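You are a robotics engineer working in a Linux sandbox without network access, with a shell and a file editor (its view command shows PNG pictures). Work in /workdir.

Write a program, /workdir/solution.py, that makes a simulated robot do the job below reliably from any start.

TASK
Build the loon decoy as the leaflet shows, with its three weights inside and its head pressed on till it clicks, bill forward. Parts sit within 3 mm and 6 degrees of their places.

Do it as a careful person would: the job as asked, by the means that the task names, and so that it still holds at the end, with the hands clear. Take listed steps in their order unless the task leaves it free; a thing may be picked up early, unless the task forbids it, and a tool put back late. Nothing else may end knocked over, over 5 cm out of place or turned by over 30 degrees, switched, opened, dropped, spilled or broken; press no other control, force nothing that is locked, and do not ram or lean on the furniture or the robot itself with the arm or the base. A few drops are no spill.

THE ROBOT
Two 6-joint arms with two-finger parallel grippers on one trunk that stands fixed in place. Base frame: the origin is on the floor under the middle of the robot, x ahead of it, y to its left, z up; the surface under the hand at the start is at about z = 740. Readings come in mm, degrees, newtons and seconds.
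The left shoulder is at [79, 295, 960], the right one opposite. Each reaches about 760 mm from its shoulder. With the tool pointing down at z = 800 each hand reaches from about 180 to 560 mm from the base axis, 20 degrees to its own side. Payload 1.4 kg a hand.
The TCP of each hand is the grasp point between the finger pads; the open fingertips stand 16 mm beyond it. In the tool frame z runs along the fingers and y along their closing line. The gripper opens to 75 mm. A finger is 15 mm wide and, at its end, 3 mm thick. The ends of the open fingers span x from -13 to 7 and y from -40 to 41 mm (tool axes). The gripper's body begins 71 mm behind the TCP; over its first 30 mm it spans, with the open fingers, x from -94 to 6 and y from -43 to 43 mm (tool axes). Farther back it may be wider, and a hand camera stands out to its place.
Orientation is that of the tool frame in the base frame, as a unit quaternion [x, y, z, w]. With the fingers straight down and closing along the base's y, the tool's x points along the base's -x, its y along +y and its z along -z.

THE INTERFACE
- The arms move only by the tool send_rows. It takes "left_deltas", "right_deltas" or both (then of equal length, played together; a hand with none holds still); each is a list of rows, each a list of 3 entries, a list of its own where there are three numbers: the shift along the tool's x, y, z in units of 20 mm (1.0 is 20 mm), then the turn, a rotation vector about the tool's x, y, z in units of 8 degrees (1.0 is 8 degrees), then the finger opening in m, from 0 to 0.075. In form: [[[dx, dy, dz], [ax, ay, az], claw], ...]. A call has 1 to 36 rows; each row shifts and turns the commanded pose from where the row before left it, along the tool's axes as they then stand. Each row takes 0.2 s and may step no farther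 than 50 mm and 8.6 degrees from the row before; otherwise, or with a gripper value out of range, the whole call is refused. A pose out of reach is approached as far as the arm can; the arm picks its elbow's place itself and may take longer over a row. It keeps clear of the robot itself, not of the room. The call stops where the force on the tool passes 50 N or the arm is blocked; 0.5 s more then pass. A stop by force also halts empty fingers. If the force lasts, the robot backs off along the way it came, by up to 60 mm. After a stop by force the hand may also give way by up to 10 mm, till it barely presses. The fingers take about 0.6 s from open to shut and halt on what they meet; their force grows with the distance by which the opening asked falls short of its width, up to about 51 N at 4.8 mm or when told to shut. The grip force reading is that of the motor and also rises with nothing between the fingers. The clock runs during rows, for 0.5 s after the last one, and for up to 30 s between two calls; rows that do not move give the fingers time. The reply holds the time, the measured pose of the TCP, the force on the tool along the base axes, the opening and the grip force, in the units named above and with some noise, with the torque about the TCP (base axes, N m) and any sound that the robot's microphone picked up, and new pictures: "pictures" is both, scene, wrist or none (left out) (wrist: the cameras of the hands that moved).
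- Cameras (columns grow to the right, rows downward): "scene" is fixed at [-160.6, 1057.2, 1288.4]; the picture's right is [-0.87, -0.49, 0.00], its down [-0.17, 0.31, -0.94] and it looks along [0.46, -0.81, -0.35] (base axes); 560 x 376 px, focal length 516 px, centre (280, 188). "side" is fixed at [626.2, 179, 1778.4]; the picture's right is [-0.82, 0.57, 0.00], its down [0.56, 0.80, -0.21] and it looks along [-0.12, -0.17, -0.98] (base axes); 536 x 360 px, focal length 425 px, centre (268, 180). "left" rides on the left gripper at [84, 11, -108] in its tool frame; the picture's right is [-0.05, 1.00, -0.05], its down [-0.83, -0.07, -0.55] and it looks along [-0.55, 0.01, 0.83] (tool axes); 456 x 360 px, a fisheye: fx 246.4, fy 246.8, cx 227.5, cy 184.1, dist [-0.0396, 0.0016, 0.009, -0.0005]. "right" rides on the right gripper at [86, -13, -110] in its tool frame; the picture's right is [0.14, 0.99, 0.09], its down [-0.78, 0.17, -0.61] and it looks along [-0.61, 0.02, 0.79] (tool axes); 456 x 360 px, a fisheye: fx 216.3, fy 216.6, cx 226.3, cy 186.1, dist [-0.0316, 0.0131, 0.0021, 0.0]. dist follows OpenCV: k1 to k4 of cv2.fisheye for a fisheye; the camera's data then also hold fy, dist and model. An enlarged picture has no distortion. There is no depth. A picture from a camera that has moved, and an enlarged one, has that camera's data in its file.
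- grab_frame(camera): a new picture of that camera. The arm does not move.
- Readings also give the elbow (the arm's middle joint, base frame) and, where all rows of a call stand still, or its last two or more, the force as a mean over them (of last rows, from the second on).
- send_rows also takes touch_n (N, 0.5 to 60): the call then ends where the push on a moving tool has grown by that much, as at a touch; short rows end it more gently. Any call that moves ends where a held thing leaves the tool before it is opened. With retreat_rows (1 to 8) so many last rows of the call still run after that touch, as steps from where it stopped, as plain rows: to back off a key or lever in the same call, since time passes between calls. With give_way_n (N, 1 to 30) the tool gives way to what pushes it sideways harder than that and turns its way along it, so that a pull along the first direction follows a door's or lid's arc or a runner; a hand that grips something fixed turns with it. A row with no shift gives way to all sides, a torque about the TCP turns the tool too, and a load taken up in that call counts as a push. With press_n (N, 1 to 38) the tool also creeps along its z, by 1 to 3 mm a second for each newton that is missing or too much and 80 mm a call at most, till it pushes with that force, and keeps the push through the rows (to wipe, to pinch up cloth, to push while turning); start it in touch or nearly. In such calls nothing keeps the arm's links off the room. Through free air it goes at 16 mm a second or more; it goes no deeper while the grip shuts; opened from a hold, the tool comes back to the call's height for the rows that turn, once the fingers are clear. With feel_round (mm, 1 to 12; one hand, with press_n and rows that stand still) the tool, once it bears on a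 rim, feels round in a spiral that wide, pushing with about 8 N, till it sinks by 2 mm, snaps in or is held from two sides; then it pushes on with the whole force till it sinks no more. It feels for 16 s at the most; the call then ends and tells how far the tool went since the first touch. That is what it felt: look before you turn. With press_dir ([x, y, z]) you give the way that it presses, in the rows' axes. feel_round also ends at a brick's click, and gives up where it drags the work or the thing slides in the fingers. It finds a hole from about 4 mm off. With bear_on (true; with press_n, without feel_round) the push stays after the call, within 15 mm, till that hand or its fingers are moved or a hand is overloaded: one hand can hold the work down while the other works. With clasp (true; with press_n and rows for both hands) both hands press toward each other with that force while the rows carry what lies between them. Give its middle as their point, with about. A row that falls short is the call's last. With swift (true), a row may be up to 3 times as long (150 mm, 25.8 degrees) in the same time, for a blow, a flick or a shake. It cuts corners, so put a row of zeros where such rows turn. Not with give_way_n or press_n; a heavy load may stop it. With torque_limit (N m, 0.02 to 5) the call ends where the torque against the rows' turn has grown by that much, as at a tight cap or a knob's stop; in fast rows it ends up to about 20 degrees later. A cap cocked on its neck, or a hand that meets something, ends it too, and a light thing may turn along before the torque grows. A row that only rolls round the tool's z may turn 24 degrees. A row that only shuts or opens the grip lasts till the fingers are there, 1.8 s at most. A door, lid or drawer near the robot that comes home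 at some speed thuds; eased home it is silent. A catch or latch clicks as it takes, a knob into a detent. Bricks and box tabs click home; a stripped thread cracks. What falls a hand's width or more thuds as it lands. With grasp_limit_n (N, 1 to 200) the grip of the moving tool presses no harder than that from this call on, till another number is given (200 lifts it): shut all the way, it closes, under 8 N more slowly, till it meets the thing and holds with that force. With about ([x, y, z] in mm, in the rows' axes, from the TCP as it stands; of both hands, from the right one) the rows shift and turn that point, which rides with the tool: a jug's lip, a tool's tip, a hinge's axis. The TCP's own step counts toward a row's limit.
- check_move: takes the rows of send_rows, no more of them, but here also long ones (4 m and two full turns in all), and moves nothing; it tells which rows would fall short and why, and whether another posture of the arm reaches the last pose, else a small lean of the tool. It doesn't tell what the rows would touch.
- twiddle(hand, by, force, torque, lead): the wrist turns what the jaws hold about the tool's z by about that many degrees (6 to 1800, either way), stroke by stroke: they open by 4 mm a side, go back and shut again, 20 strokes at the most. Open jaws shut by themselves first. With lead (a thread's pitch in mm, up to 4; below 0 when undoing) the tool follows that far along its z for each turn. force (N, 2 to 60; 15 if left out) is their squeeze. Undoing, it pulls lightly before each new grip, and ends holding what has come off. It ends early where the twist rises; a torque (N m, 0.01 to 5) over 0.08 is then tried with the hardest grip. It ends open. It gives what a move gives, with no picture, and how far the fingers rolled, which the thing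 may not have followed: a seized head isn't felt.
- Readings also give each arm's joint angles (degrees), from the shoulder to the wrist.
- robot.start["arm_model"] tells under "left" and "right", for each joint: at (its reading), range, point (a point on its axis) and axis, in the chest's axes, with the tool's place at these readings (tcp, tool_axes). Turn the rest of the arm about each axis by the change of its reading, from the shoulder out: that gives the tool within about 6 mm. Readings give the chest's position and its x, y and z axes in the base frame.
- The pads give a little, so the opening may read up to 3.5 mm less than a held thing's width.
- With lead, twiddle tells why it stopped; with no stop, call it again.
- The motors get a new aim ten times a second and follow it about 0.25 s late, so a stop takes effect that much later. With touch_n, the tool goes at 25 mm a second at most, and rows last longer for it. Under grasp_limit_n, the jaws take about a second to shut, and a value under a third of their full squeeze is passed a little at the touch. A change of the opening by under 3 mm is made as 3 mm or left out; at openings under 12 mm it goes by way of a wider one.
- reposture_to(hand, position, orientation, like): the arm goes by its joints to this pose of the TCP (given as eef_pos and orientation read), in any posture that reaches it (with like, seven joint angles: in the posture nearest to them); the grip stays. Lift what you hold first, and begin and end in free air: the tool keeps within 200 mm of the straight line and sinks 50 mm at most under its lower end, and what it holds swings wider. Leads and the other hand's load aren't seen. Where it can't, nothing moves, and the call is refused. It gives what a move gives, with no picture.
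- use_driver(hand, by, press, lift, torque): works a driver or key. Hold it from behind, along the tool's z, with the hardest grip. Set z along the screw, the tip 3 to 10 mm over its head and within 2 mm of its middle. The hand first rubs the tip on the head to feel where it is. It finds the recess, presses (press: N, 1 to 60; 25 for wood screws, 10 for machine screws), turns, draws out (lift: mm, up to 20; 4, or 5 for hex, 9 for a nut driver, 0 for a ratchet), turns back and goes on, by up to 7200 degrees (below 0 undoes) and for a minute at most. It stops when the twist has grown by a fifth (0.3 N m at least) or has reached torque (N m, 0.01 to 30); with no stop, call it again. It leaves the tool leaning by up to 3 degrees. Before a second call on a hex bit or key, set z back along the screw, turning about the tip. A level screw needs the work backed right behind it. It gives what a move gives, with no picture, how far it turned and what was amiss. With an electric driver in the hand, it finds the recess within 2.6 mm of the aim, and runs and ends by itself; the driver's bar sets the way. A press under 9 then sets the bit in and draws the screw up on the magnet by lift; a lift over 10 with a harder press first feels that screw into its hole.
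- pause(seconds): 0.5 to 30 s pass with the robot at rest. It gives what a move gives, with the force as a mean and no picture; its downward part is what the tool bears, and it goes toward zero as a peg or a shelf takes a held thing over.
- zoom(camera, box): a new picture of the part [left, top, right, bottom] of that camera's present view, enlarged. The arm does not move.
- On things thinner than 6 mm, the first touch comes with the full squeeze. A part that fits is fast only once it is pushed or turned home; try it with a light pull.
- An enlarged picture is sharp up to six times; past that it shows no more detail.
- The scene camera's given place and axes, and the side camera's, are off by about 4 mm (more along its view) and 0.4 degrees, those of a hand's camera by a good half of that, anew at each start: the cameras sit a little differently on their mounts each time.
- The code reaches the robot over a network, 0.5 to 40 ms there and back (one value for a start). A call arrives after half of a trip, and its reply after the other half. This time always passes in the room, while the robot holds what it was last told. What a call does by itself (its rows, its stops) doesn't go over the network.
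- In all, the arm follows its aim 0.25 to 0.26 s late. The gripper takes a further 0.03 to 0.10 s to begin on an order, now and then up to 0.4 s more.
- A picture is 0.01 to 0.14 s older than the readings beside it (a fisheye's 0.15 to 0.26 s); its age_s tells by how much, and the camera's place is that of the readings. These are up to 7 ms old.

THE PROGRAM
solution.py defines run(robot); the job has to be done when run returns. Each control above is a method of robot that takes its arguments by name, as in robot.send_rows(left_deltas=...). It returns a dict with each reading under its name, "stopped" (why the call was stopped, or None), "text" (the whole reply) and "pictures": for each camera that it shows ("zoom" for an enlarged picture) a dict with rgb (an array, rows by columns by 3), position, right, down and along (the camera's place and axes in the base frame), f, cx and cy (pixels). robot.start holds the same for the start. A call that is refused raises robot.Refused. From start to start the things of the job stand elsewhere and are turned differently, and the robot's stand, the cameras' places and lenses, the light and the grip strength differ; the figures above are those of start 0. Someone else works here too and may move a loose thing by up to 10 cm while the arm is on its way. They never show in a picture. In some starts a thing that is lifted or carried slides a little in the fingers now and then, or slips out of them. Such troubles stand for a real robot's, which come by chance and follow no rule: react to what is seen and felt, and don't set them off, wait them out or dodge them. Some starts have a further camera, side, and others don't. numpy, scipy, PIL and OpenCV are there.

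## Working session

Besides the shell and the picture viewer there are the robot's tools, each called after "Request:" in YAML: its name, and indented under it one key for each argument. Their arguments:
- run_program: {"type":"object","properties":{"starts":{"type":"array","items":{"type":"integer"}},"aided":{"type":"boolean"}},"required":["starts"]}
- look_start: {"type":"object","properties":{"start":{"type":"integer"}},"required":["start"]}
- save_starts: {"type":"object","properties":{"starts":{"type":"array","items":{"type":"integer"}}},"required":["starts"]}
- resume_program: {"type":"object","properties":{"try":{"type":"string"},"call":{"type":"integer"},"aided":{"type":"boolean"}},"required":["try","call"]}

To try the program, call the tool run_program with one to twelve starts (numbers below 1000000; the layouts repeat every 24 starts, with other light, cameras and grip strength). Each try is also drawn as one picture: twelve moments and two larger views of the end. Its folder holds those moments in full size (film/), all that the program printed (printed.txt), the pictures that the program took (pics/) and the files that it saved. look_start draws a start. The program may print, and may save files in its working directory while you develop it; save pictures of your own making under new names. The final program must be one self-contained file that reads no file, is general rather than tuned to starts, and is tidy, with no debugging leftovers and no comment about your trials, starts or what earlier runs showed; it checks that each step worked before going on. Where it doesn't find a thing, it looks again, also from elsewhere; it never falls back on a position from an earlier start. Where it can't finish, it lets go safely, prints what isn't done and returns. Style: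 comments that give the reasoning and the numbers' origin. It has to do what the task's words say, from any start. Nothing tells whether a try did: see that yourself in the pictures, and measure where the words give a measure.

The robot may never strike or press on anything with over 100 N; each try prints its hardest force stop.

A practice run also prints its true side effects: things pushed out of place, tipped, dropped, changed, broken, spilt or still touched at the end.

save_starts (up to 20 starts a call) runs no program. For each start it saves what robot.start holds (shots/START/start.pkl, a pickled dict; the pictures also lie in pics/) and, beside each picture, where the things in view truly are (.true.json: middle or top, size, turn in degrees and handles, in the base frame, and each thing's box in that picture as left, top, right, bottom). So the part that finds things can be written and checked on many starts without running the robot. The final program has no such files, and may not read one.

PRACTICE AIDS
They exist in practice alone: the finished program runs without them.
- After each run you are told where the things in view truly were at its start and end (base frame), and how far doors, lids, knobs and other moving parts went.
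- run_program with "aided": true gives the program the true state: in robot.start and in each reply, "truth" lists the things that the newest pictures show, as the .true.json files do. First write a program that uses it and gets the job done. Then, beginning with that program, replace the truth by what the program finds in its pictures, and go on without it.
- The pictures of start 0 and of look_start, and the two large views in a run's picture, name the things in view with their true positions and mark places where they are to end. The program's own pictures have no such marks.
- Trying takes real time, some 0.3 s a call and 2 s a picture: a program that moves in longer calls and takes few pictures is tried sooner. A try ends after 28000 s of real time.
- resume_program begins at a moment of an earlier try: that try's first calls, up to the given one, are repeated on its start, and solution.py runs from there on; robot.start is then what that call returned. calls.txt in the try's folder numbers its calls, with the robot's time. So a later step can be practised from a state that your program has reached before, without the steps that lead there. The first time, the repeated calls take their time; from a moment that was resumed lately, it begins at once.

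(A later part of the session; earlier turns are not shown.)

Request:
run_program:
  starts: [0,3,5,7,9,12]
  aided: true

```text
start 0: the program crashed; ended at 1 s after 1 calls; force stops 0; side effects: none; picture: runs/018_start0/film.png
truly, at the start (base frame, mm): decoy hull middle [494.0, 25.0, 779.0], turned -78.0 degrees; decoy wing middle [533.0, 248.0, 753.0], turned -87.0 degrees; decoy wing middle [456.0, 269.0, 753.0], turned -89.0 degrees; ballast weight middle [661.0, -61.0, 754.0], turned -153.0 degrees; ballast weight middle [394.0, -62.0, 754.0], turned 166.0 degrees; ballast weight middle [437.0, -219.0, 754.0], turned -114.0 degrees; decoy back middle [642.0, 107.0, 763.0], turned 110.0 degrees; decoy tail middle [330.0, 114.0, 753.0], turned -16.0 degrees; striped collar middle [384.0, 23.0, 748.0], turned 132.0 degrees; decoy head middle [650.0, -184.0, 754.0], turned -126.0 degrees; reel rung middle [416.0, 420.0, 771.0], turned -91.0 degrees; reel rung middle [500.0, 391.0, 771.0], turned -50.0 degrees; reel rung middle [395.0, 483.0, 771.0], turned -94.0 degrees; reel rung middle [514.0, 474.0, 771.0], turned -99.0 degrees; reel knob middle [583.0, 482.0, 751.0], turned -118.0 degrees
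truly, at the end (base frame, mm): decoy hull middle [494.0, 25.0, 779.0], turned -78.0 degrees; decoy wing middle [533.0, 248.0, 753.0], turned -87.0 degrees; decoy wing middle [456.0, 269.0, 753.0], turned -89.0 degrees; ballast weight middle [661.0, -61.0, 754.0], turned -153.0 degrees; ballast weight middle [394.0, -62.0, 754.0], turned 166.0 degrees; ballast weight middle [437.0, -219.0, 754.0], turned -114.0 degrees; decoy back middle [642.0, 107.0, 763.0], turned 110.0 degrees; decoy tail middle [330.0, 114.0, 753.0], turned -16.0 degrees; striped collar middle [384.0, 23.0, 748.0], turned 132.0 degrees; decoy head middle [650.0, -184.0, 754.0], turned -126.0 degrees; reel rung middle [416.0, 420.0, 771.0], turned -91.0 degrees; reel rung middle [500.0, 391.0, 771.0], turned -50.0 degrees; reel rung middle [395.0, 483.0, 771.0], turned -94.0 degrees; reel rung middle [514.0, 474.0, 771.0], turned -99.0 degrees; reel knob middle [583.0, 482.0, 751.0], turned -118.0 degrees
Traceback (most recent call last):
  File "solution.py", line 1811, in run
    try: _run(R)
         ~~~~^^^
  File "solution.py", line 1733, in run
    job.build()
    ~~~~~~~~~^^
  File "solution.py", line 1710, in build
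    self.survey()
    ~~~~~~~~~~~^^
  File "solution.py", line 1449, in survey
    self.world.calibrate(arm, arm.look())
    ~~~~~~~~~~~~~~~~~~~~^^^^^^^^^^^^^^^^^
  File "solution.py", line 1049, in calibrate
    seen = Sighting(self, arm, view, self.fingertips, 8)
  File "solution.py", line 1757, in g
    if after: after(self,r,*a,**k)
              ~~~~~^^^^^^^^^^^^^^^
  File "solution.py", line 1765, in _sg
    log(f'      k{view.n} {n} mm{mm}{"L" if len(a)>1 else ""} sup {self.support:.2f} sh {self.shown:.2f} sur {self.surprise:.1f}',self.step[:3],np.degrees(self.step[3:]))
    ~~~^^^^^^^^^^^^^^^^^^^^^^^^^^^^^^^^^^^^^^^^^^^^^^^^^^^^^^^^^^^^^^^^^^^^^^^^^^^^^^^^^^^^^^^^^^^^^^^^^^^^^^^^^^^^^^^^^^^^^^^^^^^^^^^^^^^^^^^^^^^^^^^^^^^^^^^^^^^^^^^^^^^
  File "solution.py", line 1744, in log
    def log(*a): print(*a,file=_LOG,flush=True)
                 ~~~~~^^^^^^^^^^^^^^^^^^^^^^^^^
TypeError: print() got an unexpected keyword argument 'file'

During handling of the above exception, another exception occurred:

Traceback (most recent call last):
  File "solution.py", line 1812, in run
    except Exception: log('CRASH',traceback.format_exc()); _print('CRASH')
                      ~~~^^^^^^^^^^^^^^^^^^^^^^^^^^^^^^^^
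  File "solution.py", line 1744, in log
    def log(*a): print(*a,file=_LOG,flush=True)
                 ~~~~~^^^^^^^^^^^^^^^^^^^^^^^^^
TypeError: print() got an unexpected keyword argument 'file'

start 3: the program crashed; ended at 1 s after 1 calls; force stops 0; side effects: none; picture: runs/018_start3/film.png
truly, at the start (base frame, mm): decoy hull middle [507.0, -28.0, 775.0], turned -76.0 degrees; decoy wing middle [506.0, 272.0, 748.0], turned -81.0 degrees; decoy wing middle [344.0, 127.0, 748.0], turned -68.0 degrees; ballast weight middle [327.0, -53.0, 750.0], turned -71.0 degrees; ballast weight middle [389.0, -337.0, 750.0], turned -48.0 degrees; ballast weight middle [419.0, -265.0, 750.0], turned -39.0 degrees; decoy back middle [567.0, 332.0, 759.0], turned -92.0 degrees; decoy tail middle [647.0, 45.0, 748.0], turned -122.0 degrees; striped collar middle [405.0, -131.0, 744.0], turned 30.0 degrees; decoy head middle [521.0, -294.0, 749.0], turned 45.0 degrees; reel rung middle [426.0, 365.0, 766.0], turned -130.0 degrees; reel rung middle [362.0, 410.0, 766.0], turned -140.0 degrees; reel rung middle [415.0, 417.0, 766.0], turned -114.0 degrees
truly, at the end (base frame, mm): decoy hull middle [507.0, -28.0, 775.0], turned -76.0 degrees; decoy wing middle [506.0, 272.0, 748.0], turned -81.0 degrees; decoy wing middle [344.0, 127.0, 748.0], turned -68.0 degrees; ballast weight middle [327.0, -53.0, 750.0], turned -71.0 degrees; ballast weight middle [389.0, -337.0, 750.0], turned -48.0 degrees; ballast weight middle [419.0, -265.0, 750.0], turned -39.0 degrees; decoy back middle [567.0, 332.0, 759.0], turned -92.0 degrees; decoy tail middle [647.0, 45.0, 748.0], turned -122.0 degrees; striped collar middle [405.0, -131.0, 744.0], turned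 30.0 degrees; decoy head middle [521.0, -294.0, 749.0], turned 45.0 degrees; reel rung middle [426.0, 365.0, 766.0], turned -130.0 degrees; reel rung middle [362.0, 410.0, 766.0], turned -140.0 degrees; reel rung middle [415.0, 417.0, 766.0], turned -114.0 degrees
Traceback (most recent call last):
  File "solution.py", line 1811, in run
    try: _run(R)
         ~~~~^^^
  File "solution.py", line 1733, in run
    job.build()
    ~~~~~~~~~^^
  File "solution.py", line 1710, in build
    self.survey()
    ~~~~~~~~~~~^^
  File "solution.py", line 1449, in survey
    self.world.calibrate(arm, arm.look())
    ~~~~~~~~~~~~~~~~~~~~^^^^^^^^^^^^^^^^^
  File "solution.py", line 1049, in calibrate
    seen = Sighting(self, arm, view, self.fingertips, 8)
  File "solution.py", line 1757, in g
    if after: after(self,r,*a,**k)
              ~~~~~^^^^^^^^^^^^^^^
  File "solution.py", line 1765, in _sg
    log(f'      k{view.n} {n} mm{mm}{"L" if len(a)>1 else ""} sup {self.support:.2f} sh {self.shown:.2f} sur {self.surprise:.1f}',self.step[:3],np.degrees(self.step[3:]))
    ~~~^^^^^^^^^^^^^^^^^^^^^^^^^^^^^^^^^^^^^^^^^^^^^^^^^^^^^^^^^^^^^^^^^^^^^^^^^^^^^^^^^^^^^^^^^^^^^^^^^^^^^^^^^^^^^^^^^^^^^^^^^^^^^^^^^^^^^^^^^^^^^^^^^^^^^^^^^^^^^^^^^^^
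  File "solution.py", line 1744, in log
    def log(*a): print(*a,file=_LOG,flush=True)
                 ~~~~~^^^^^^^^^^^^^^^^^^^^^^^^^
TypeError: print() got an unexpected keyword argument 'file'

During handling of the above exception, another exception occurred:

Traceback (most recent call last):
  File "solution.py", line 1812, in run
    except Exception: log('CRASH',traceback.format_exc()); _print('CRASH')
                      ~~~^^^^^^^^^^^^^^^^^^^^^^^^^^^^^^^^
  File "solution.py", line 1744, in log
    def log(*a): print(*a,file=_LOG,flush=True)
                 ~~~~~^^^^^^^^^^^^^^^^^^^^^^^^^
TypeError: print() got an unexpected keyword argument 'file'

start 5: the program crashed; ended at 1 s after 1 calls; force stops 0; side effects: none; picture: runs/018_start5/film.png
truly, at the start (base frame, mm): decoy hull middle [502.0, -134.0, 772.0], turned -117.0 degrees; decoy wing middle [598.0, 103.0, 745.0], turned -91.0 degrees; decoy wing middle [501.0, 98.0, 745.0], turned -99.0 degrees; ballast weight middle [197.0, -406.0, 747.0], turned -148.0 degrees; ballast weight middle [277.0, -151.0, 747.0], turned 175.0 degrees; ballast weight middle [619.0, -365.0, 747.0], turned 180.0 degrees; decoy back middle [400.0, 70.0, 756.0], turned -68.0 degrees; decoy tail middle [641.0, -172.0, 745.0], turned 167.0 degrees; striped collar middle [484.0, -511.0, 741.0], turned -77.0 degrees; decoy head middle [514.0, -432.0, 746.0], turned 169.0 degrees; reel rung middle [563.0, 365.0, 763.0], turned -116.0 degrees; reel rung middle [533.0, 255.0, 763.0], turned -156.0 degrees; reel rung middle [613.0, 371.0, 763.0], turned -129.0 degrees; reel rung middle [629.0, 205.0, 763.0], turned -102.0 degrees
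truly, at the end (base frame, mm): decoy hull middle [502.0, -134.0, 772.0], turned -117.0 degrees; decoy wing middle [598.0, 103.0, 745.0], turned -91.0 degrees; decoy wing middle [501.0, 98.0, 745.0], turned -99.0 degrees; ballast weight middle [197.0, -406.0, 747.0], turned -148.0 degrees; ballast weight middle [277.0, -151.0, 747.0], turned 175.0 degrees; ballast weight middle [619.0, -365.0, 747.0], turned 180.0 degrees; decoy back middle [400.0, 70.0, 756.0], turned -68.0 degrees; decoy tail middle [641.0, -172.0, 745.0], turned 167.0 degrees; striped collar middle [484.0, -511.0, 741.0], turned -77.0 degrees; decoy head middle [514.0, -432.0, 746.0], turned 169.0 degrees; reel rung middle [563.0, 365.0, 763.0], turned -116.0 degrees; reel rung middle [533.0, 255.0, 763.0], turned -156.0 degrees; reel rung middle [613.0, 371.0, 763.0], turned -129.0 degrees; reel rung middle [629.0, 205.0, 763.0], turned -102.0 degrees
Traceback (most recent call last):
  File "solution.py", line 1811, in run
    try: _run(R)
         ~~~~^^^
  File "solution.py", line 1733, in run
    job.build()
    ~~~~~~~~~^^
  File "solution.py", line 1710, in build
    self.survey()
    ~~~~~~~~~~~^^
  File "solution.py", line 1449, in survey
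    self.world.calibrate(arm, arm.look())
    ~~~~~~~~~~~~~~~~~~~~^^^^^^^^^^^^^^^^^
  File "solution.py", line 1049, in calibrate
    seen = Sighting(self, arm, view, self.fingertips, 8)
  File "solution.py", line 1757, in g
    if after: after(self,r,*a,**k)
              ~~~~~^^^^^^^^^^^^^^^
  File "solution.py", line 1765, in _sg
    log(f'      k{view.n} {n} mm{mm}{"L" if len(a)>1 else ""} sup {self.support:.2f} sh {self.shown:.2f} sur {self.surprise:.1f}',self.step[:3],np.degrees(self.step[3:]))
    ~~~^^^^^^^^^^^^^^^^^^^^^^^^^^^^^^^^^^^^^^^^^^^^^^^^^^^^^^^^^^^^^^^^^^^^^^^^^^^^^^^^^^^^^^^^^^^^^^^^^^^^^^^^^^^^^^^^^^^^^^^^^^^^^^^^^^^^^^^^^^^^^^^^^^^^^^^^^^^^^^^^^^^
  File "solution.py", line 1744, in log
    def log(*a): print(*a,file=_LOG,flush=True)
                 ~~~~~^^^^^^^^^^^^^^^^^^^^^^^^^
TypeError: print() got an unexpected keyword argument 'file'

During handling of the above exception, another exception occurred:

Traceback (most recent call last):
  File "solution.py", line 1812, in run
    except Exception: log('CRASH',traceback.format_exc()); _print('CRASH')
                      ~~~^^^^^^^^^^^^^^^^^^^^^^^^^^^^^^^^
  File "solution.py", line 1744, in log
    def log(*a): print(*a,file=_LOG,flush=True)
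                 ~~~~~^^^^^^^^^^^^^^^^^^^^^^^^^
TypeError: print() got an unexpected keyword argument 'file'

start 7: the program crashed; ended at 1 s after 1 calls; force stops 0; side effects: none; picture: runs/018_start7/film.png
truly, at the start (base frame, mm): decoy hull middle [549.0, -244.0, 779.0], turned -98.0 degrees; decoy wing middle [654.0, -52.0, 753.0], turned -144.0 degrees; decoy wing middle [456.0, -46.0, 753.0], turned -105.0 degrees; ballast weight middle [335.0, -245.0, 754.0], turned -49.0 degrees; ballast weight middle [406.0, -294.0, 754.0], turned 134.0 degrees; ballast weight middle [484.0, -453.0, 754.0], turned -115.0 degrees; decoy back middle [657.0, -263.0, 763.0], turned -82.0 degrees; decoy tail middle [384.0, -172.0, 753.0], turned 151.0 degrees; striped collar middle [250.0, -460.0, 748.0], turned 112.0 degrees; decoy head middle [567.0, -557.0, 754.0], turned 71.0 degrees; reel rung middle [548.0, 269.0, 771.0], turned -104.0 degrees
truly, at the end (base frame, mm): decoy hull middle [549.0, -244.0, 779.0], turned -98.0 degrees; decoy wing middle [654.0, -52.0, 753.0], turned -144.0 degrees; decoy wing middle [456.0, -46.0, 753.0], turned -105.0 degrees; ballast weight middle [335.0, -245.0, 754.0], turned -49.0 degrees; ballast weight middle [406.0, -294.0, 754.0], turned 134.0 degrees; ballast weight middle [484.0, -453.0, 754.0], turned -115.0 degrees; decoy back middle [657.0, -263.0, 763.0], turned -82.0 degrees; decoy tail middle [384.0, -172.0, 753.0], turned 151.0 degrees; striped collar middle [250.0, -460.0, 748.0], turned 112.0 degrees; decoy head middle [567.0, -557.0, 754.0], turned 71.0 degrees; reel rung middle [548.0, 269.0, 771.0], turned -104.0 degrees
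Traceback (most recent call last):
  File "solution.py", line 1811, in run
    try: _run(R)
         ~~~~^^^
  File "solution.py", line 1733, in run
    job.build()
    ~~~~~~~~~^^
  File "solution.py", line 1710, in build
    self.survey()
    ~~~~~~~~~~~^^
  File "solution.py", line 1449, in survey
    self.world.calibrate(arm, arm.look())
    ~~~~~~~~~~~~~~~~~~~~^^^^^^^^^^^^^^^^^
  File "solution.py", line 1049, in calibrate
    seen = Sighting(self, arm, view, self.fingertips, 8)
  File "solution.py", line 1757, in g
    if after: after(self,r,*a,**k)
              ~~~~~^^^^^^^^^^^^^^^
  File "solution.py", line 1765, in _sg
    log(f'      k{view.n} {n} mm{mm}{"L" if len(a)>1 else ""} sup {self.support:.2f} sh {self.shown:.2f} sur {self.surprise:.1f}',self.step[:3],np.degrees(self.step[3:]))
    ~~~^^^^^^^^^^^^^^^^^^^^^^^^^^^^^^^^^^^^^^^^^^^^^^^^^^^^^^^^^^^^^^^^^^^^^^^^^^^^^^^^^^^^^^^^^^^^^^^^^^^^^^^^^^^^^^^^^^^^^^^^^^^^^^^^^^^^^^^^^^^^^^^^^^^^^^^^^^^^^^^^^^^
  File "solution.py", line 1744, in log
    def log(*a): print(*a,file=_LOG,flush=True)
                 ~~~~~^^^^^^^^^^^^^^^^^^^^^^^^^
TypeError: print() got an unexpected keyword argument 'file'

During handling of the above exception, another exception occurred:

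Traceback (most recent call last):
  File "solution.py", line 1812, in run
    except Exception: log('CRASH',traceback.format_exc()); _print('CRASH')
                      ~~~^^^^^^^^^^^^^^^^^^^^^^^^^^^^^^^^
  File "solution.py", line 1744, in log
    def log(*a): print(*a,file=_LOG,flush=True)
                 ~~~~~^^^^^^^^^^^^^^^^^^^^^^^^^
TypeError: print() got an unexpected keyword argument 'file'

start 9: the program crashed; ended at 1 s after 1 calls; force stops 0; side effects: none; picture: runs/018_start9/film.png
truly, at the start (base frame, mm): decoy hull middle [479.0, -218.0, 783.0], turned -170.0 degrees; decoy wing middle [525.0, 96.0, 757.0], turned -95.0 degrees; decoy wing middle [340.0, 125.0, 757.0], turned -109.0 degrees; ballast weight middle [400.0, -357.0, 758.0], turned 104.0 degrees; ballast weight middle [537.0, -525.0, 758.0], turned 26.0 degrees; ballast weight middle [504.0, -395.0, 758.0], turned -22.0 degrees; decoy back middle [590.0, 164.0, 767.0], turned -102.0 degrees; decoy tail middle [643.0, -445.0, 757.0], turned -156.0 degrees; striped collar middle [643.0, -11.0, 753.0], turned 15.0 degrees; decoy head middle [245.0, -456.0, 758.0], turned -95.0 degrees; reel rung middle [480.0, 392.0, 775.0], turned -84.0 degrees; reel rung middle [418.0, 261.0, 775.0], turned -129.0 degrees; reel rung middle [484.0, 329.0, 775.0], turned -130.0 degrees; reel wall plate middle [467.0, 548.0, 808.0], turned -67.0 degrees; reel rung middle [490.0, 263.0, 775.0], turned -143.0 degrees; pegged disc middle [488.0, 706.0, 760.0], turned -93.0 degrees
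truly, at the end (base frame, mm): decoy hull middle [479.0, -218.0, 783.0], turned -170.0 degrees; decoy wing middle [525.0, 96.0, 757.0], turned -95.0 degrees; decoy wing middle [340.0, 125.0, 757.0], turned -109.0 degrees; ballast weight middle [400.0, -357.0, 758.0], turned 104.0 degrees; ballast weight middle [537.0, -525.0, 758.0], turned 26.0 degrees; ballast weight middle [504.0, -395.0, 758.0], turned -22.0 degrees; decoy back middle [590.0, 164.0, 767.0], turned -102.0 degrees; decoy tail middle [643.0, -445.0, 757.0], turned -156.0 degrees; striped collar middle [643.0, -11.0, 753.0], turned 15.0 degrees; decoy head middle [245.0, -456.0, 758.0], turned -95.0 degrees; reel rung middle [480.0, 392.0, 775.0], turned -84.0 degrees; reel rung middle [418.0, 261.0, 775.0], turned -129.0 degrees; reel rung middle [484.0, 329.0, 775.0], turned -130.0 degrees; reel wall plate middle [467.0, 548.0, 808.0], turned -67.0 degrees; reel rung middle [490.0, 263.0, 775.0], turned -143.0 degrees; pegged disc middle [488.0, 706.0, 760.0], turned -93.0 degrees
Traceback (most recent call last):
  File "solution.py", line 1811, in run
    try: _run(R)
         ~~~~^^^
  File "solution.py", line 1733, in run
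    job.build()
    ~~~~~~~~~^^
  File "solution.py", line 1710, in build
    self.survey()
    ~~~~~~~~~~~^^
  File "solution.py", line 1449, in survey
    self.world.calibrate(arm, arm.look())
    ~~~~~~~~~~~~~~~~~~~~^^^^^^^^^^^^^^^^^
  File "solution.py", line 1049, in calibrate
    seen = Sighting(self, arm, view, self.fingertips, 8)
  File "solution.py", line 1757, in g
    if after: after(self,r,*a,**k)
              ~~~~~^^^^^^^^^^^^^^^
  File "solution.py", line 1765, in _sg
    log(f'      k{view.n} {n} mm{mm}{"L" if len(a)>1 else ""} sup {self.support:.2f} sh {self.shown:.2f} sur {self.surprise:.1f}',self.step[:3],np.degrees(self.step[3:]))
    ~~~^^^^^^^^^^^^^^^^^^^^^^^^^^^^^^^^^^^^^^^^^^^^^^^^^^^^^^^^^^^^^^^^^^^^^^^^^^^^^^^^^^^^^^^^^^^^^^^^^^^^^^^^^^^^^^^^^^^^^^^^^^^^^^^^^^^^^^^^^^^^^^^^^^^^^^^^^^^^^^^^^^^
  File "solution.py", line 1744, in log
    def log(*a): print(*a,file=_LOG,flush=True)
                 ~~~~~^^^^^^^^^^^^^^^^^^^^^^^^^
TypeError: print() got an unexpected keyword argument 'file'

During handling of the above exception, another exception occurred:

Traceback (most recent call last):
  File "solution.py", line 1812, in run
    except Exception: log('CRASH',traceback.format_exc()); _print('CRASH')
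                      ~~~^^^^^^^^^^^^^^^^^^^^^^^^^^^^^^^^
  File "solution.py", line 1744, in log
    def log(*a): print(*a,file=_LOG,flush=True)
                 ~~~~~^^^^^^^^^^^^^^^^^^^^^^^^^
TypeError: print() got an unexpected keyword argument 'file'

start 12: the program crashed; ended at 1 s after 1 calls; force stops 0; side effects: none; picture: runs/018_start12/film.png
truly, at the start (base frame, mm): decoy hull middle [550.0, -207.0, 785.0], turned -110.0 degrees; decoy wing middle [672.0, 97.0, 758.0], turned -100.0 degrees; decoy wing middle [540.0, 89.0, 758.0], turned -123.0 degrees; ballast weight middle [485.0, -566.0, 759.0], turned -10.0 degrees; ballast weight middle [387.0, -407.0, 759.0], turned 1.0 degrees; ballast weight middle [344.0, -500.0, 759.0], turned 141.0 degrees; decoy back middle [423.0, -183.0, 769.0], turned -103.0 degrees; decoy tail middle [681.0, -222.0, 758.0], turned -97.0 degrees; striped collar middle [311.0, -253.0, 754.0], turned 60.0 degrees; decoy head middle [618.0, -490.0, 759.0], turned 105.0 degrees; reel rung middle [554.0, 277.0, 776.0], turned -79.0 degrees
truly, at the end (base frame, mm): decoy hull middle [550.0, -207.0, 785.0], turned -110.0 degrees; decoy wing middle [672.0, 97.0, 758.0], turned -100.0 degrees; decoy wing middle [540.0, 89.0, 758.0], turned -123.0 degrees; ballast weight middle [485.0, -566.0, 759.0], turned -10.0 degrees; ballast weight middle [387.0, -407.0, 759.0], turned 1.0 degrees; ballast weight middle [344.0, -500.0, 759.0], turned 141.0 degrees; decoy back middle [423.0, -183.0, 769.0], turned -103.0 degrees; decoy tail middle [681.0, -222.0, 758.0], turned -97.0 degrees; striped collar middle [311.0, -253.0, 754.0], turned 60.0 degrees; decoy head middle [618.0, -490.0, 759.0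], turned 105.0 degrees; reel rung middle [554.0, 277.0, 776.0], turned -79.0 degrees
Traceback (most recent call last):
  File "solution.py", line 1811, in run
    try: _run(R)
         ~~~~^^^
  File "solution.py", line 1733, in run
    job.build()
    ~~~~~~~~~^^
  File "solution.py", line 1710, in build
    self.survey()
    ~~~~~~~~~~~^^
  File "solution.py", line 1449, in survey
    self.world.calibrate(arm, arm.look())
    ~~~~~~~~~~~~~~~~~~~~^^^^^^^^^^^^^^^^^
  File "solution.py", line 1049, in calibrate
    seen = Sighting(self, arm, view, self.fingertips, 8)
  File "solution.py", line 1757, in g
    if after: after(self,r,*a,**k)
              ~~~~~^^^^^^^^^^^^^^^
  File "solution.py", line 1765, in _sg
    log(f'      k{view.n} {n} mm{mm}{"L" if len(a)>1 else ""} sup {self.support:.2f} sh {self.shown:.2f} sur {self.surprise:.1f}',self.step[:3],np.degrees(self.step[3:]))
    ~~~^^^^^^^^^^^^^^^^^^^^^^^^^^^^^^^^^^^^^^^^^^^^^^^^^^^^^^^^^^^^^^^^^^^^^^^^^^^^^^^^^^^^^^^^^^^^^^^^^^^^^^^^^^^^^^^^^^^^^^^^^^^^^^^^^^^^^^^^^^^^^^^^^^^^^^^^^^^^^^^^^^^
  File "solution.py", line 1744, in log
    def log(*a): print(*a,file=_LOG,flush=True)
                 ~~~~~^^^^^^^^^^^^^^^^^^^^^^^^^
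TypeError: print() got an unexpected keyword argument 'file'

During handling of the above exception, another exception occurred:

Traceback (most recent call last):
  File "solution.py", line 1812, in run
    except Exception: log('CRASH',traceback.format_exc()); _print('CRASH')
                      ~~~^^^^^^^^^^^^^^^^^^^^^^^^^^^^^^^^
  File "solution.py", line 1744, in log
    def log(*a): print(*a,file=_LOG,flush=True)
                 ~~~~~^^^^^^^^^^^^^^^^^^^^^^^^^
TypeError: print() got an unexpected keyword argument 'file'
```

```bash
cd /workdir && cat build.sh && wc -l src/*.py && cat exp/devtail.py
```

```text
#!/bin/bash
# ./build.sh dev -> with instrumentation; ./build.sh -> final
cd /workdir; cat src/[1-9]*.py > solution.py; [ "$1" = dev ] && cat exp/devtail.py >> solution.py; python3 -m py_compile solution.py; wc -l solution.py
  101 src/10_geom.py
  198 src/20_shapes.py
  232 src/30_vision.py
   55 src/40_chain.py
  158 src/50_arm.py
   73 src/55_kit.py
  249 src/60_world.py
  268 src/70_plan.py
  395 src/80_job.py
    8 src/90_run.py
 1737 total


# ---- dev instrumentation (not part of the final program)
import pickle,time,traceback,os
np.set_printoptions(precision=1,suppress=True,linewidth=200)
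_LOG=open('log.txt','w'); _N=[0]; _S=dict(view=None,fits=[],calls=0,job=None,truth={})
def log(*a): print(*a,file=_LOG,flush=True)
def _flush():
    v=_S['view']
    if v is None: return
    im=(255*(np.clip(np.float32(v.picture['rgb'])[:,:,::-1],0,255)/255.)**.75).astype(np.uint8); im=cv2.resize(im,None,fx=2,fy=2,interpolation=cv2.INTER_CUBIC)
    for f in dict(_S['fits']).values():
        for p,o in zip(f.trace.uv[f.trace.visible],f.found): cv2.circle(im,tuple((((p+.5)*2-.5)*8).astype(int)),8,(0,255,0) if o>.5 else (0,0,255),-1,cv2.LINE_AA,3)
    cv2.imwrite(f'k{_N[0]:03d}.jpg',im); _S.update(view=None,fits=[])
def _wrap(cls,name,before=None,after=None):
    f=getattr(cls,name)
    def g(self,*a,**k):
        if before: before(self,*a,**k)
        r=f(self,*a,**k)
        if after: after(self,r,*a,**k)
        return r
    setattr(cls,name,g)
def _new(self,v,*a): _flush(); _N[0]+=1; _S['view']=v; v.n=_N[0]
_wrap(Arm,'look',after=_new); _wrap(Arm,'zoom',after=_new)
def _sg(self,r,world,arm,view,thing,mm=0,*a,**k):
    n='tips' if thing is world.fingertips else thing.kind.name
    if view is _S['view']: _S['fits'].append((id(thing),self))
    log(f'      k{view.n} {n} mm{mm}{"L" if len(a)>1 else ""} sup {self.support:.2f} sh {self.shown:.2f} sur {self.surprise:.1f}',self.step[:3],np.degrees(self.step[3:]))
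_wrap(Sighting,'__init__',after=_sg)
def _p(T): return f'{T[:3,3].round()} yaw {np.degrees(np.arctan2(T[1,0],T[0,0])):.0f} tilt {degrees_between(T[:3,2],Z):.0f}'
def _at(): return f'[c{_S["calls"]} cpu{time.process_time():.0f}]'
_wrap(World,'identify',after=lambda s,r,arm,v,t,T:r and log('    FOUND',t.kind.name,_p(t.pose)))
_wrap(World,'lose',before=lambda s,t:log('    LOSE',t.kind.name))
def _cl(s,r):
    im=np.repeat(np.uint8(255-120*(s.clutter>0))[...,None],3,2)
    for t in s.known():
        for p in ((apply(t.pose,t.shape.points)-GRID[0,0])/CELL).round().astype(int): cv2.circle(im,(int(p[1]),int(p[0])),0,(255,0,0))
    for t in _S['truth'].values():
        if 'reel' in t['name']: p=((np.array(t['centre'])-GRID[0,0])/CELL).round().astype(int); cv2.circle(im,(int(p[1]),int(p[0])),1,(0,0,255))
    cv2.imwrite('clutter.png',im[::-1,::-1])
_wrap(World,'map_clutter',after=_cl)
_wrap(Job,'__init__',after=lambda s,r,*a:_S.update(job=s))
_wrap(Job,'advance',before=lambda s,k,seat:log('ADVANCE',k.name,_at()))
_wrap(Job,'look_over',before=lambda s,*a:log('  look_over',*a,_at()))
_wrap(Job,'pick',before=lambda s,p,arm,g,tool:log('  pick',arm.side,_p(p.pose),'| tool',_p(tool@DOWN),f'roll {np.degrees(tool[2,1]):.0f} pad',(g@PAD)[:3,3],f'slack {arm.solve(tool)[1]:.0f}',_at()),after=lambda s,r,*a:log('    width',s.arm.width))
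_wrap(Job,'set_down',before=lambda s,tool:log('  set_down',_p(tool@s.held().local),'| tool',_p(tool@DOWN),_at()))
_wrap(Job,'put_back',before=lambda s:log('  put_back',_at()))
_wrap(Job,'shove',before=lambda s,p,arm,a,b,T:log('  shove',arm.side,_p(p.pose),'->',_p(T),'| tool',_p(a@DOWN),(b-a)[:3,3],_at()))
_wrap(Job,'insert',before=lambda s,p,seat,tool:log('  insert tool',_p(tool@DOWN),f'slack {s.arm.solve(tool)[1]:.0f}',_at()))
def _rc(s,r,T,*a):
    p=s.held(); log('    reach',r,(s.arm.pose-T)[:3,3],*(['in hull',(inv(s.decoy.pose)@p.pose)[:3,3]] if p and s.decoy.carrier else []),'F',s.arm.reply[s.arm.side+'_wrist_force'])
_wrap(Job,'reach',after=_rc)
_wrap(Job,'press_home',before=lambda s:_S.update(pc=_S['calls']),after=lambda s,r:log('  PRESS',(inv(s.decoy.pose)@s.held().pose)[:3,3],[round(r[s.arm.side+'_wrist_force'][2]) if 'heard' not in r['text'] else '*%d'%r[s.arm.side+'_wrist_force'][2] for n,r,t in s.arm.robot.rec[_S['pc']-1:]]))
_wrap(Job,'tow',before=lambda s,arm,a,b:log('  tow',arm.side,_p(s.decoy.pose),'->',_p(b@inv(a)@s.decoy.pose),'| tool',_p(a@DOWN),_at()))
_wrap(Job,'confirm',after=lambda s,r,p,seat:log('  SEATED',p.kind.name,(p.local-seat)[:3,3],_at()))
_wrap(Setback,'__init__',before=lambda s,*a:log('  SETBACK',*a,_at()))
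_wrap(Stuck,'__init__',before=lambda s,*a:log('STUCK',*a,_at()))
class _Robot:
    def __init__(s,r): s.r=r; s.start={k:v for k,v in r.start.items() if k!='truth'}; s.Refused=r.Refused; s.rec=[]
    def __getattr__(s,n):
        def f(**k):
            r=getattr(s.r,n)(**k); _S['calls']+=1
            tr=r.pop('truth',None); s.rec.append((n,r,tr))
            for t in tr or []: _S['truth'][t['name'],tuple(t['centre'])]=t
            ex=[l for l in r['text'].split('\n') if not l.startswith(('left','right','chest','time_s')) and 'pic' not in l]
            if n=='send_rows' and ex: log('    !',' | '.join(ex)[:150].replace('the force on the tool changed by as much as was asked','touch').split('; the commanded')[0])
            return r
        return f
_run=run; _print=print
def print(*a): log('PRINT',*a) if 'again' not in a[0] else 0
def run(robot):
    R=_Robot(robot)
    for t in robot.start.get('truth',[]): _S['truth'][t['name'],tuple(t['centre'])]=t
    try: _run(R)
    except Exception: log('CRASH',traceback.format_exc()); _print('CRASH')
    _flush(); tr={}; j=_S['job']; pickle.dump((R.start,R.rec),open('rec.pkl','wb'))
    for c in ('scene','side'):
        if c not in robot.start['pictures'] or not j.decoy.carrier: continue
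        v=View(robot.start['pictures'][c]); p=apply(inv(v.pose),j.decoy.pose[:3,3]+[0,0,55]); u=v.project(p); h=v.scale(p)*np.array([200,150])
        r=robot.zoom(camera=c,box=np.clip([u-h,u+h],0,v.size).ravel().tolist()); cv2.imwrite(f'end_{c}.jpg',r['pictures']['zoom']['rgb'][:,:,::-1])
        for t in r.get('truth',[]): tr[t['name'],tuple(t['centre'])]=t
    h=[t for t in tr.values() if 'hull' in t['name']]
    if h:
        H=inv(shift([*h[0]['centre'][:2],h[0]['foot_top_z'][0]])@turn(Z,h[0]['yaw']))
        log('TRUTH','; '.join(f"{t['name'].split()[-1][:4]} {apply(H,np.r_[t['centre'][:2],t['foot_top_z'][0]]).round().astype(int)} {(t['yaw']-h[0]['yaw']+180)%360-180:.0f}/{t.get('tilt')}" for t in tr.values() if t['name'].split()[-1] in('wing','weight','tail','back','collar','head')))
        goal={'wing':[(15.6,38.7,40),(15.6,-38.7,40)],'weight':[(-36,0,28),(2,0,28),(40,0,28)],'back':[(2,0,40)],'tail':[(112.3,0,40)],'collar':[(-95,0,40)],'head':[(-127,0,56)]}; bad=[]; worst=0; n=0
        for t in tr.values():
            k=t['name'].split()[-1]
            if k in goal:
                e=norm(apply(H,np.r_[t['centre'][:2],t['foot_top_z'][0]])-np.array(goal[k])).min(); P={'weight':1e-3,'collar':1e-3,'back':180}.get(k,360); a=abs((t['yaw']-h[0]['yaw']+P/2)%P-P/2); tl=t.get('tilt') or 0; n+=1; worst=max(worst,e)
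                if e>2.8 or a>5 or (min(tl,180-tl) if P<1 else tl)>5: bad.append(k)
        snap=any('snap' in r['text'] for _,r,_ in R.rec); v=f"JUDGE {'OK' if not bad and snap else 'FAIL'} {bad} n{n} worst {worst:.1f} snap {snap} done {j.done}"; log(v); _print(v)
    log('END done',j.done,_at(),'pics',_N[0])
```

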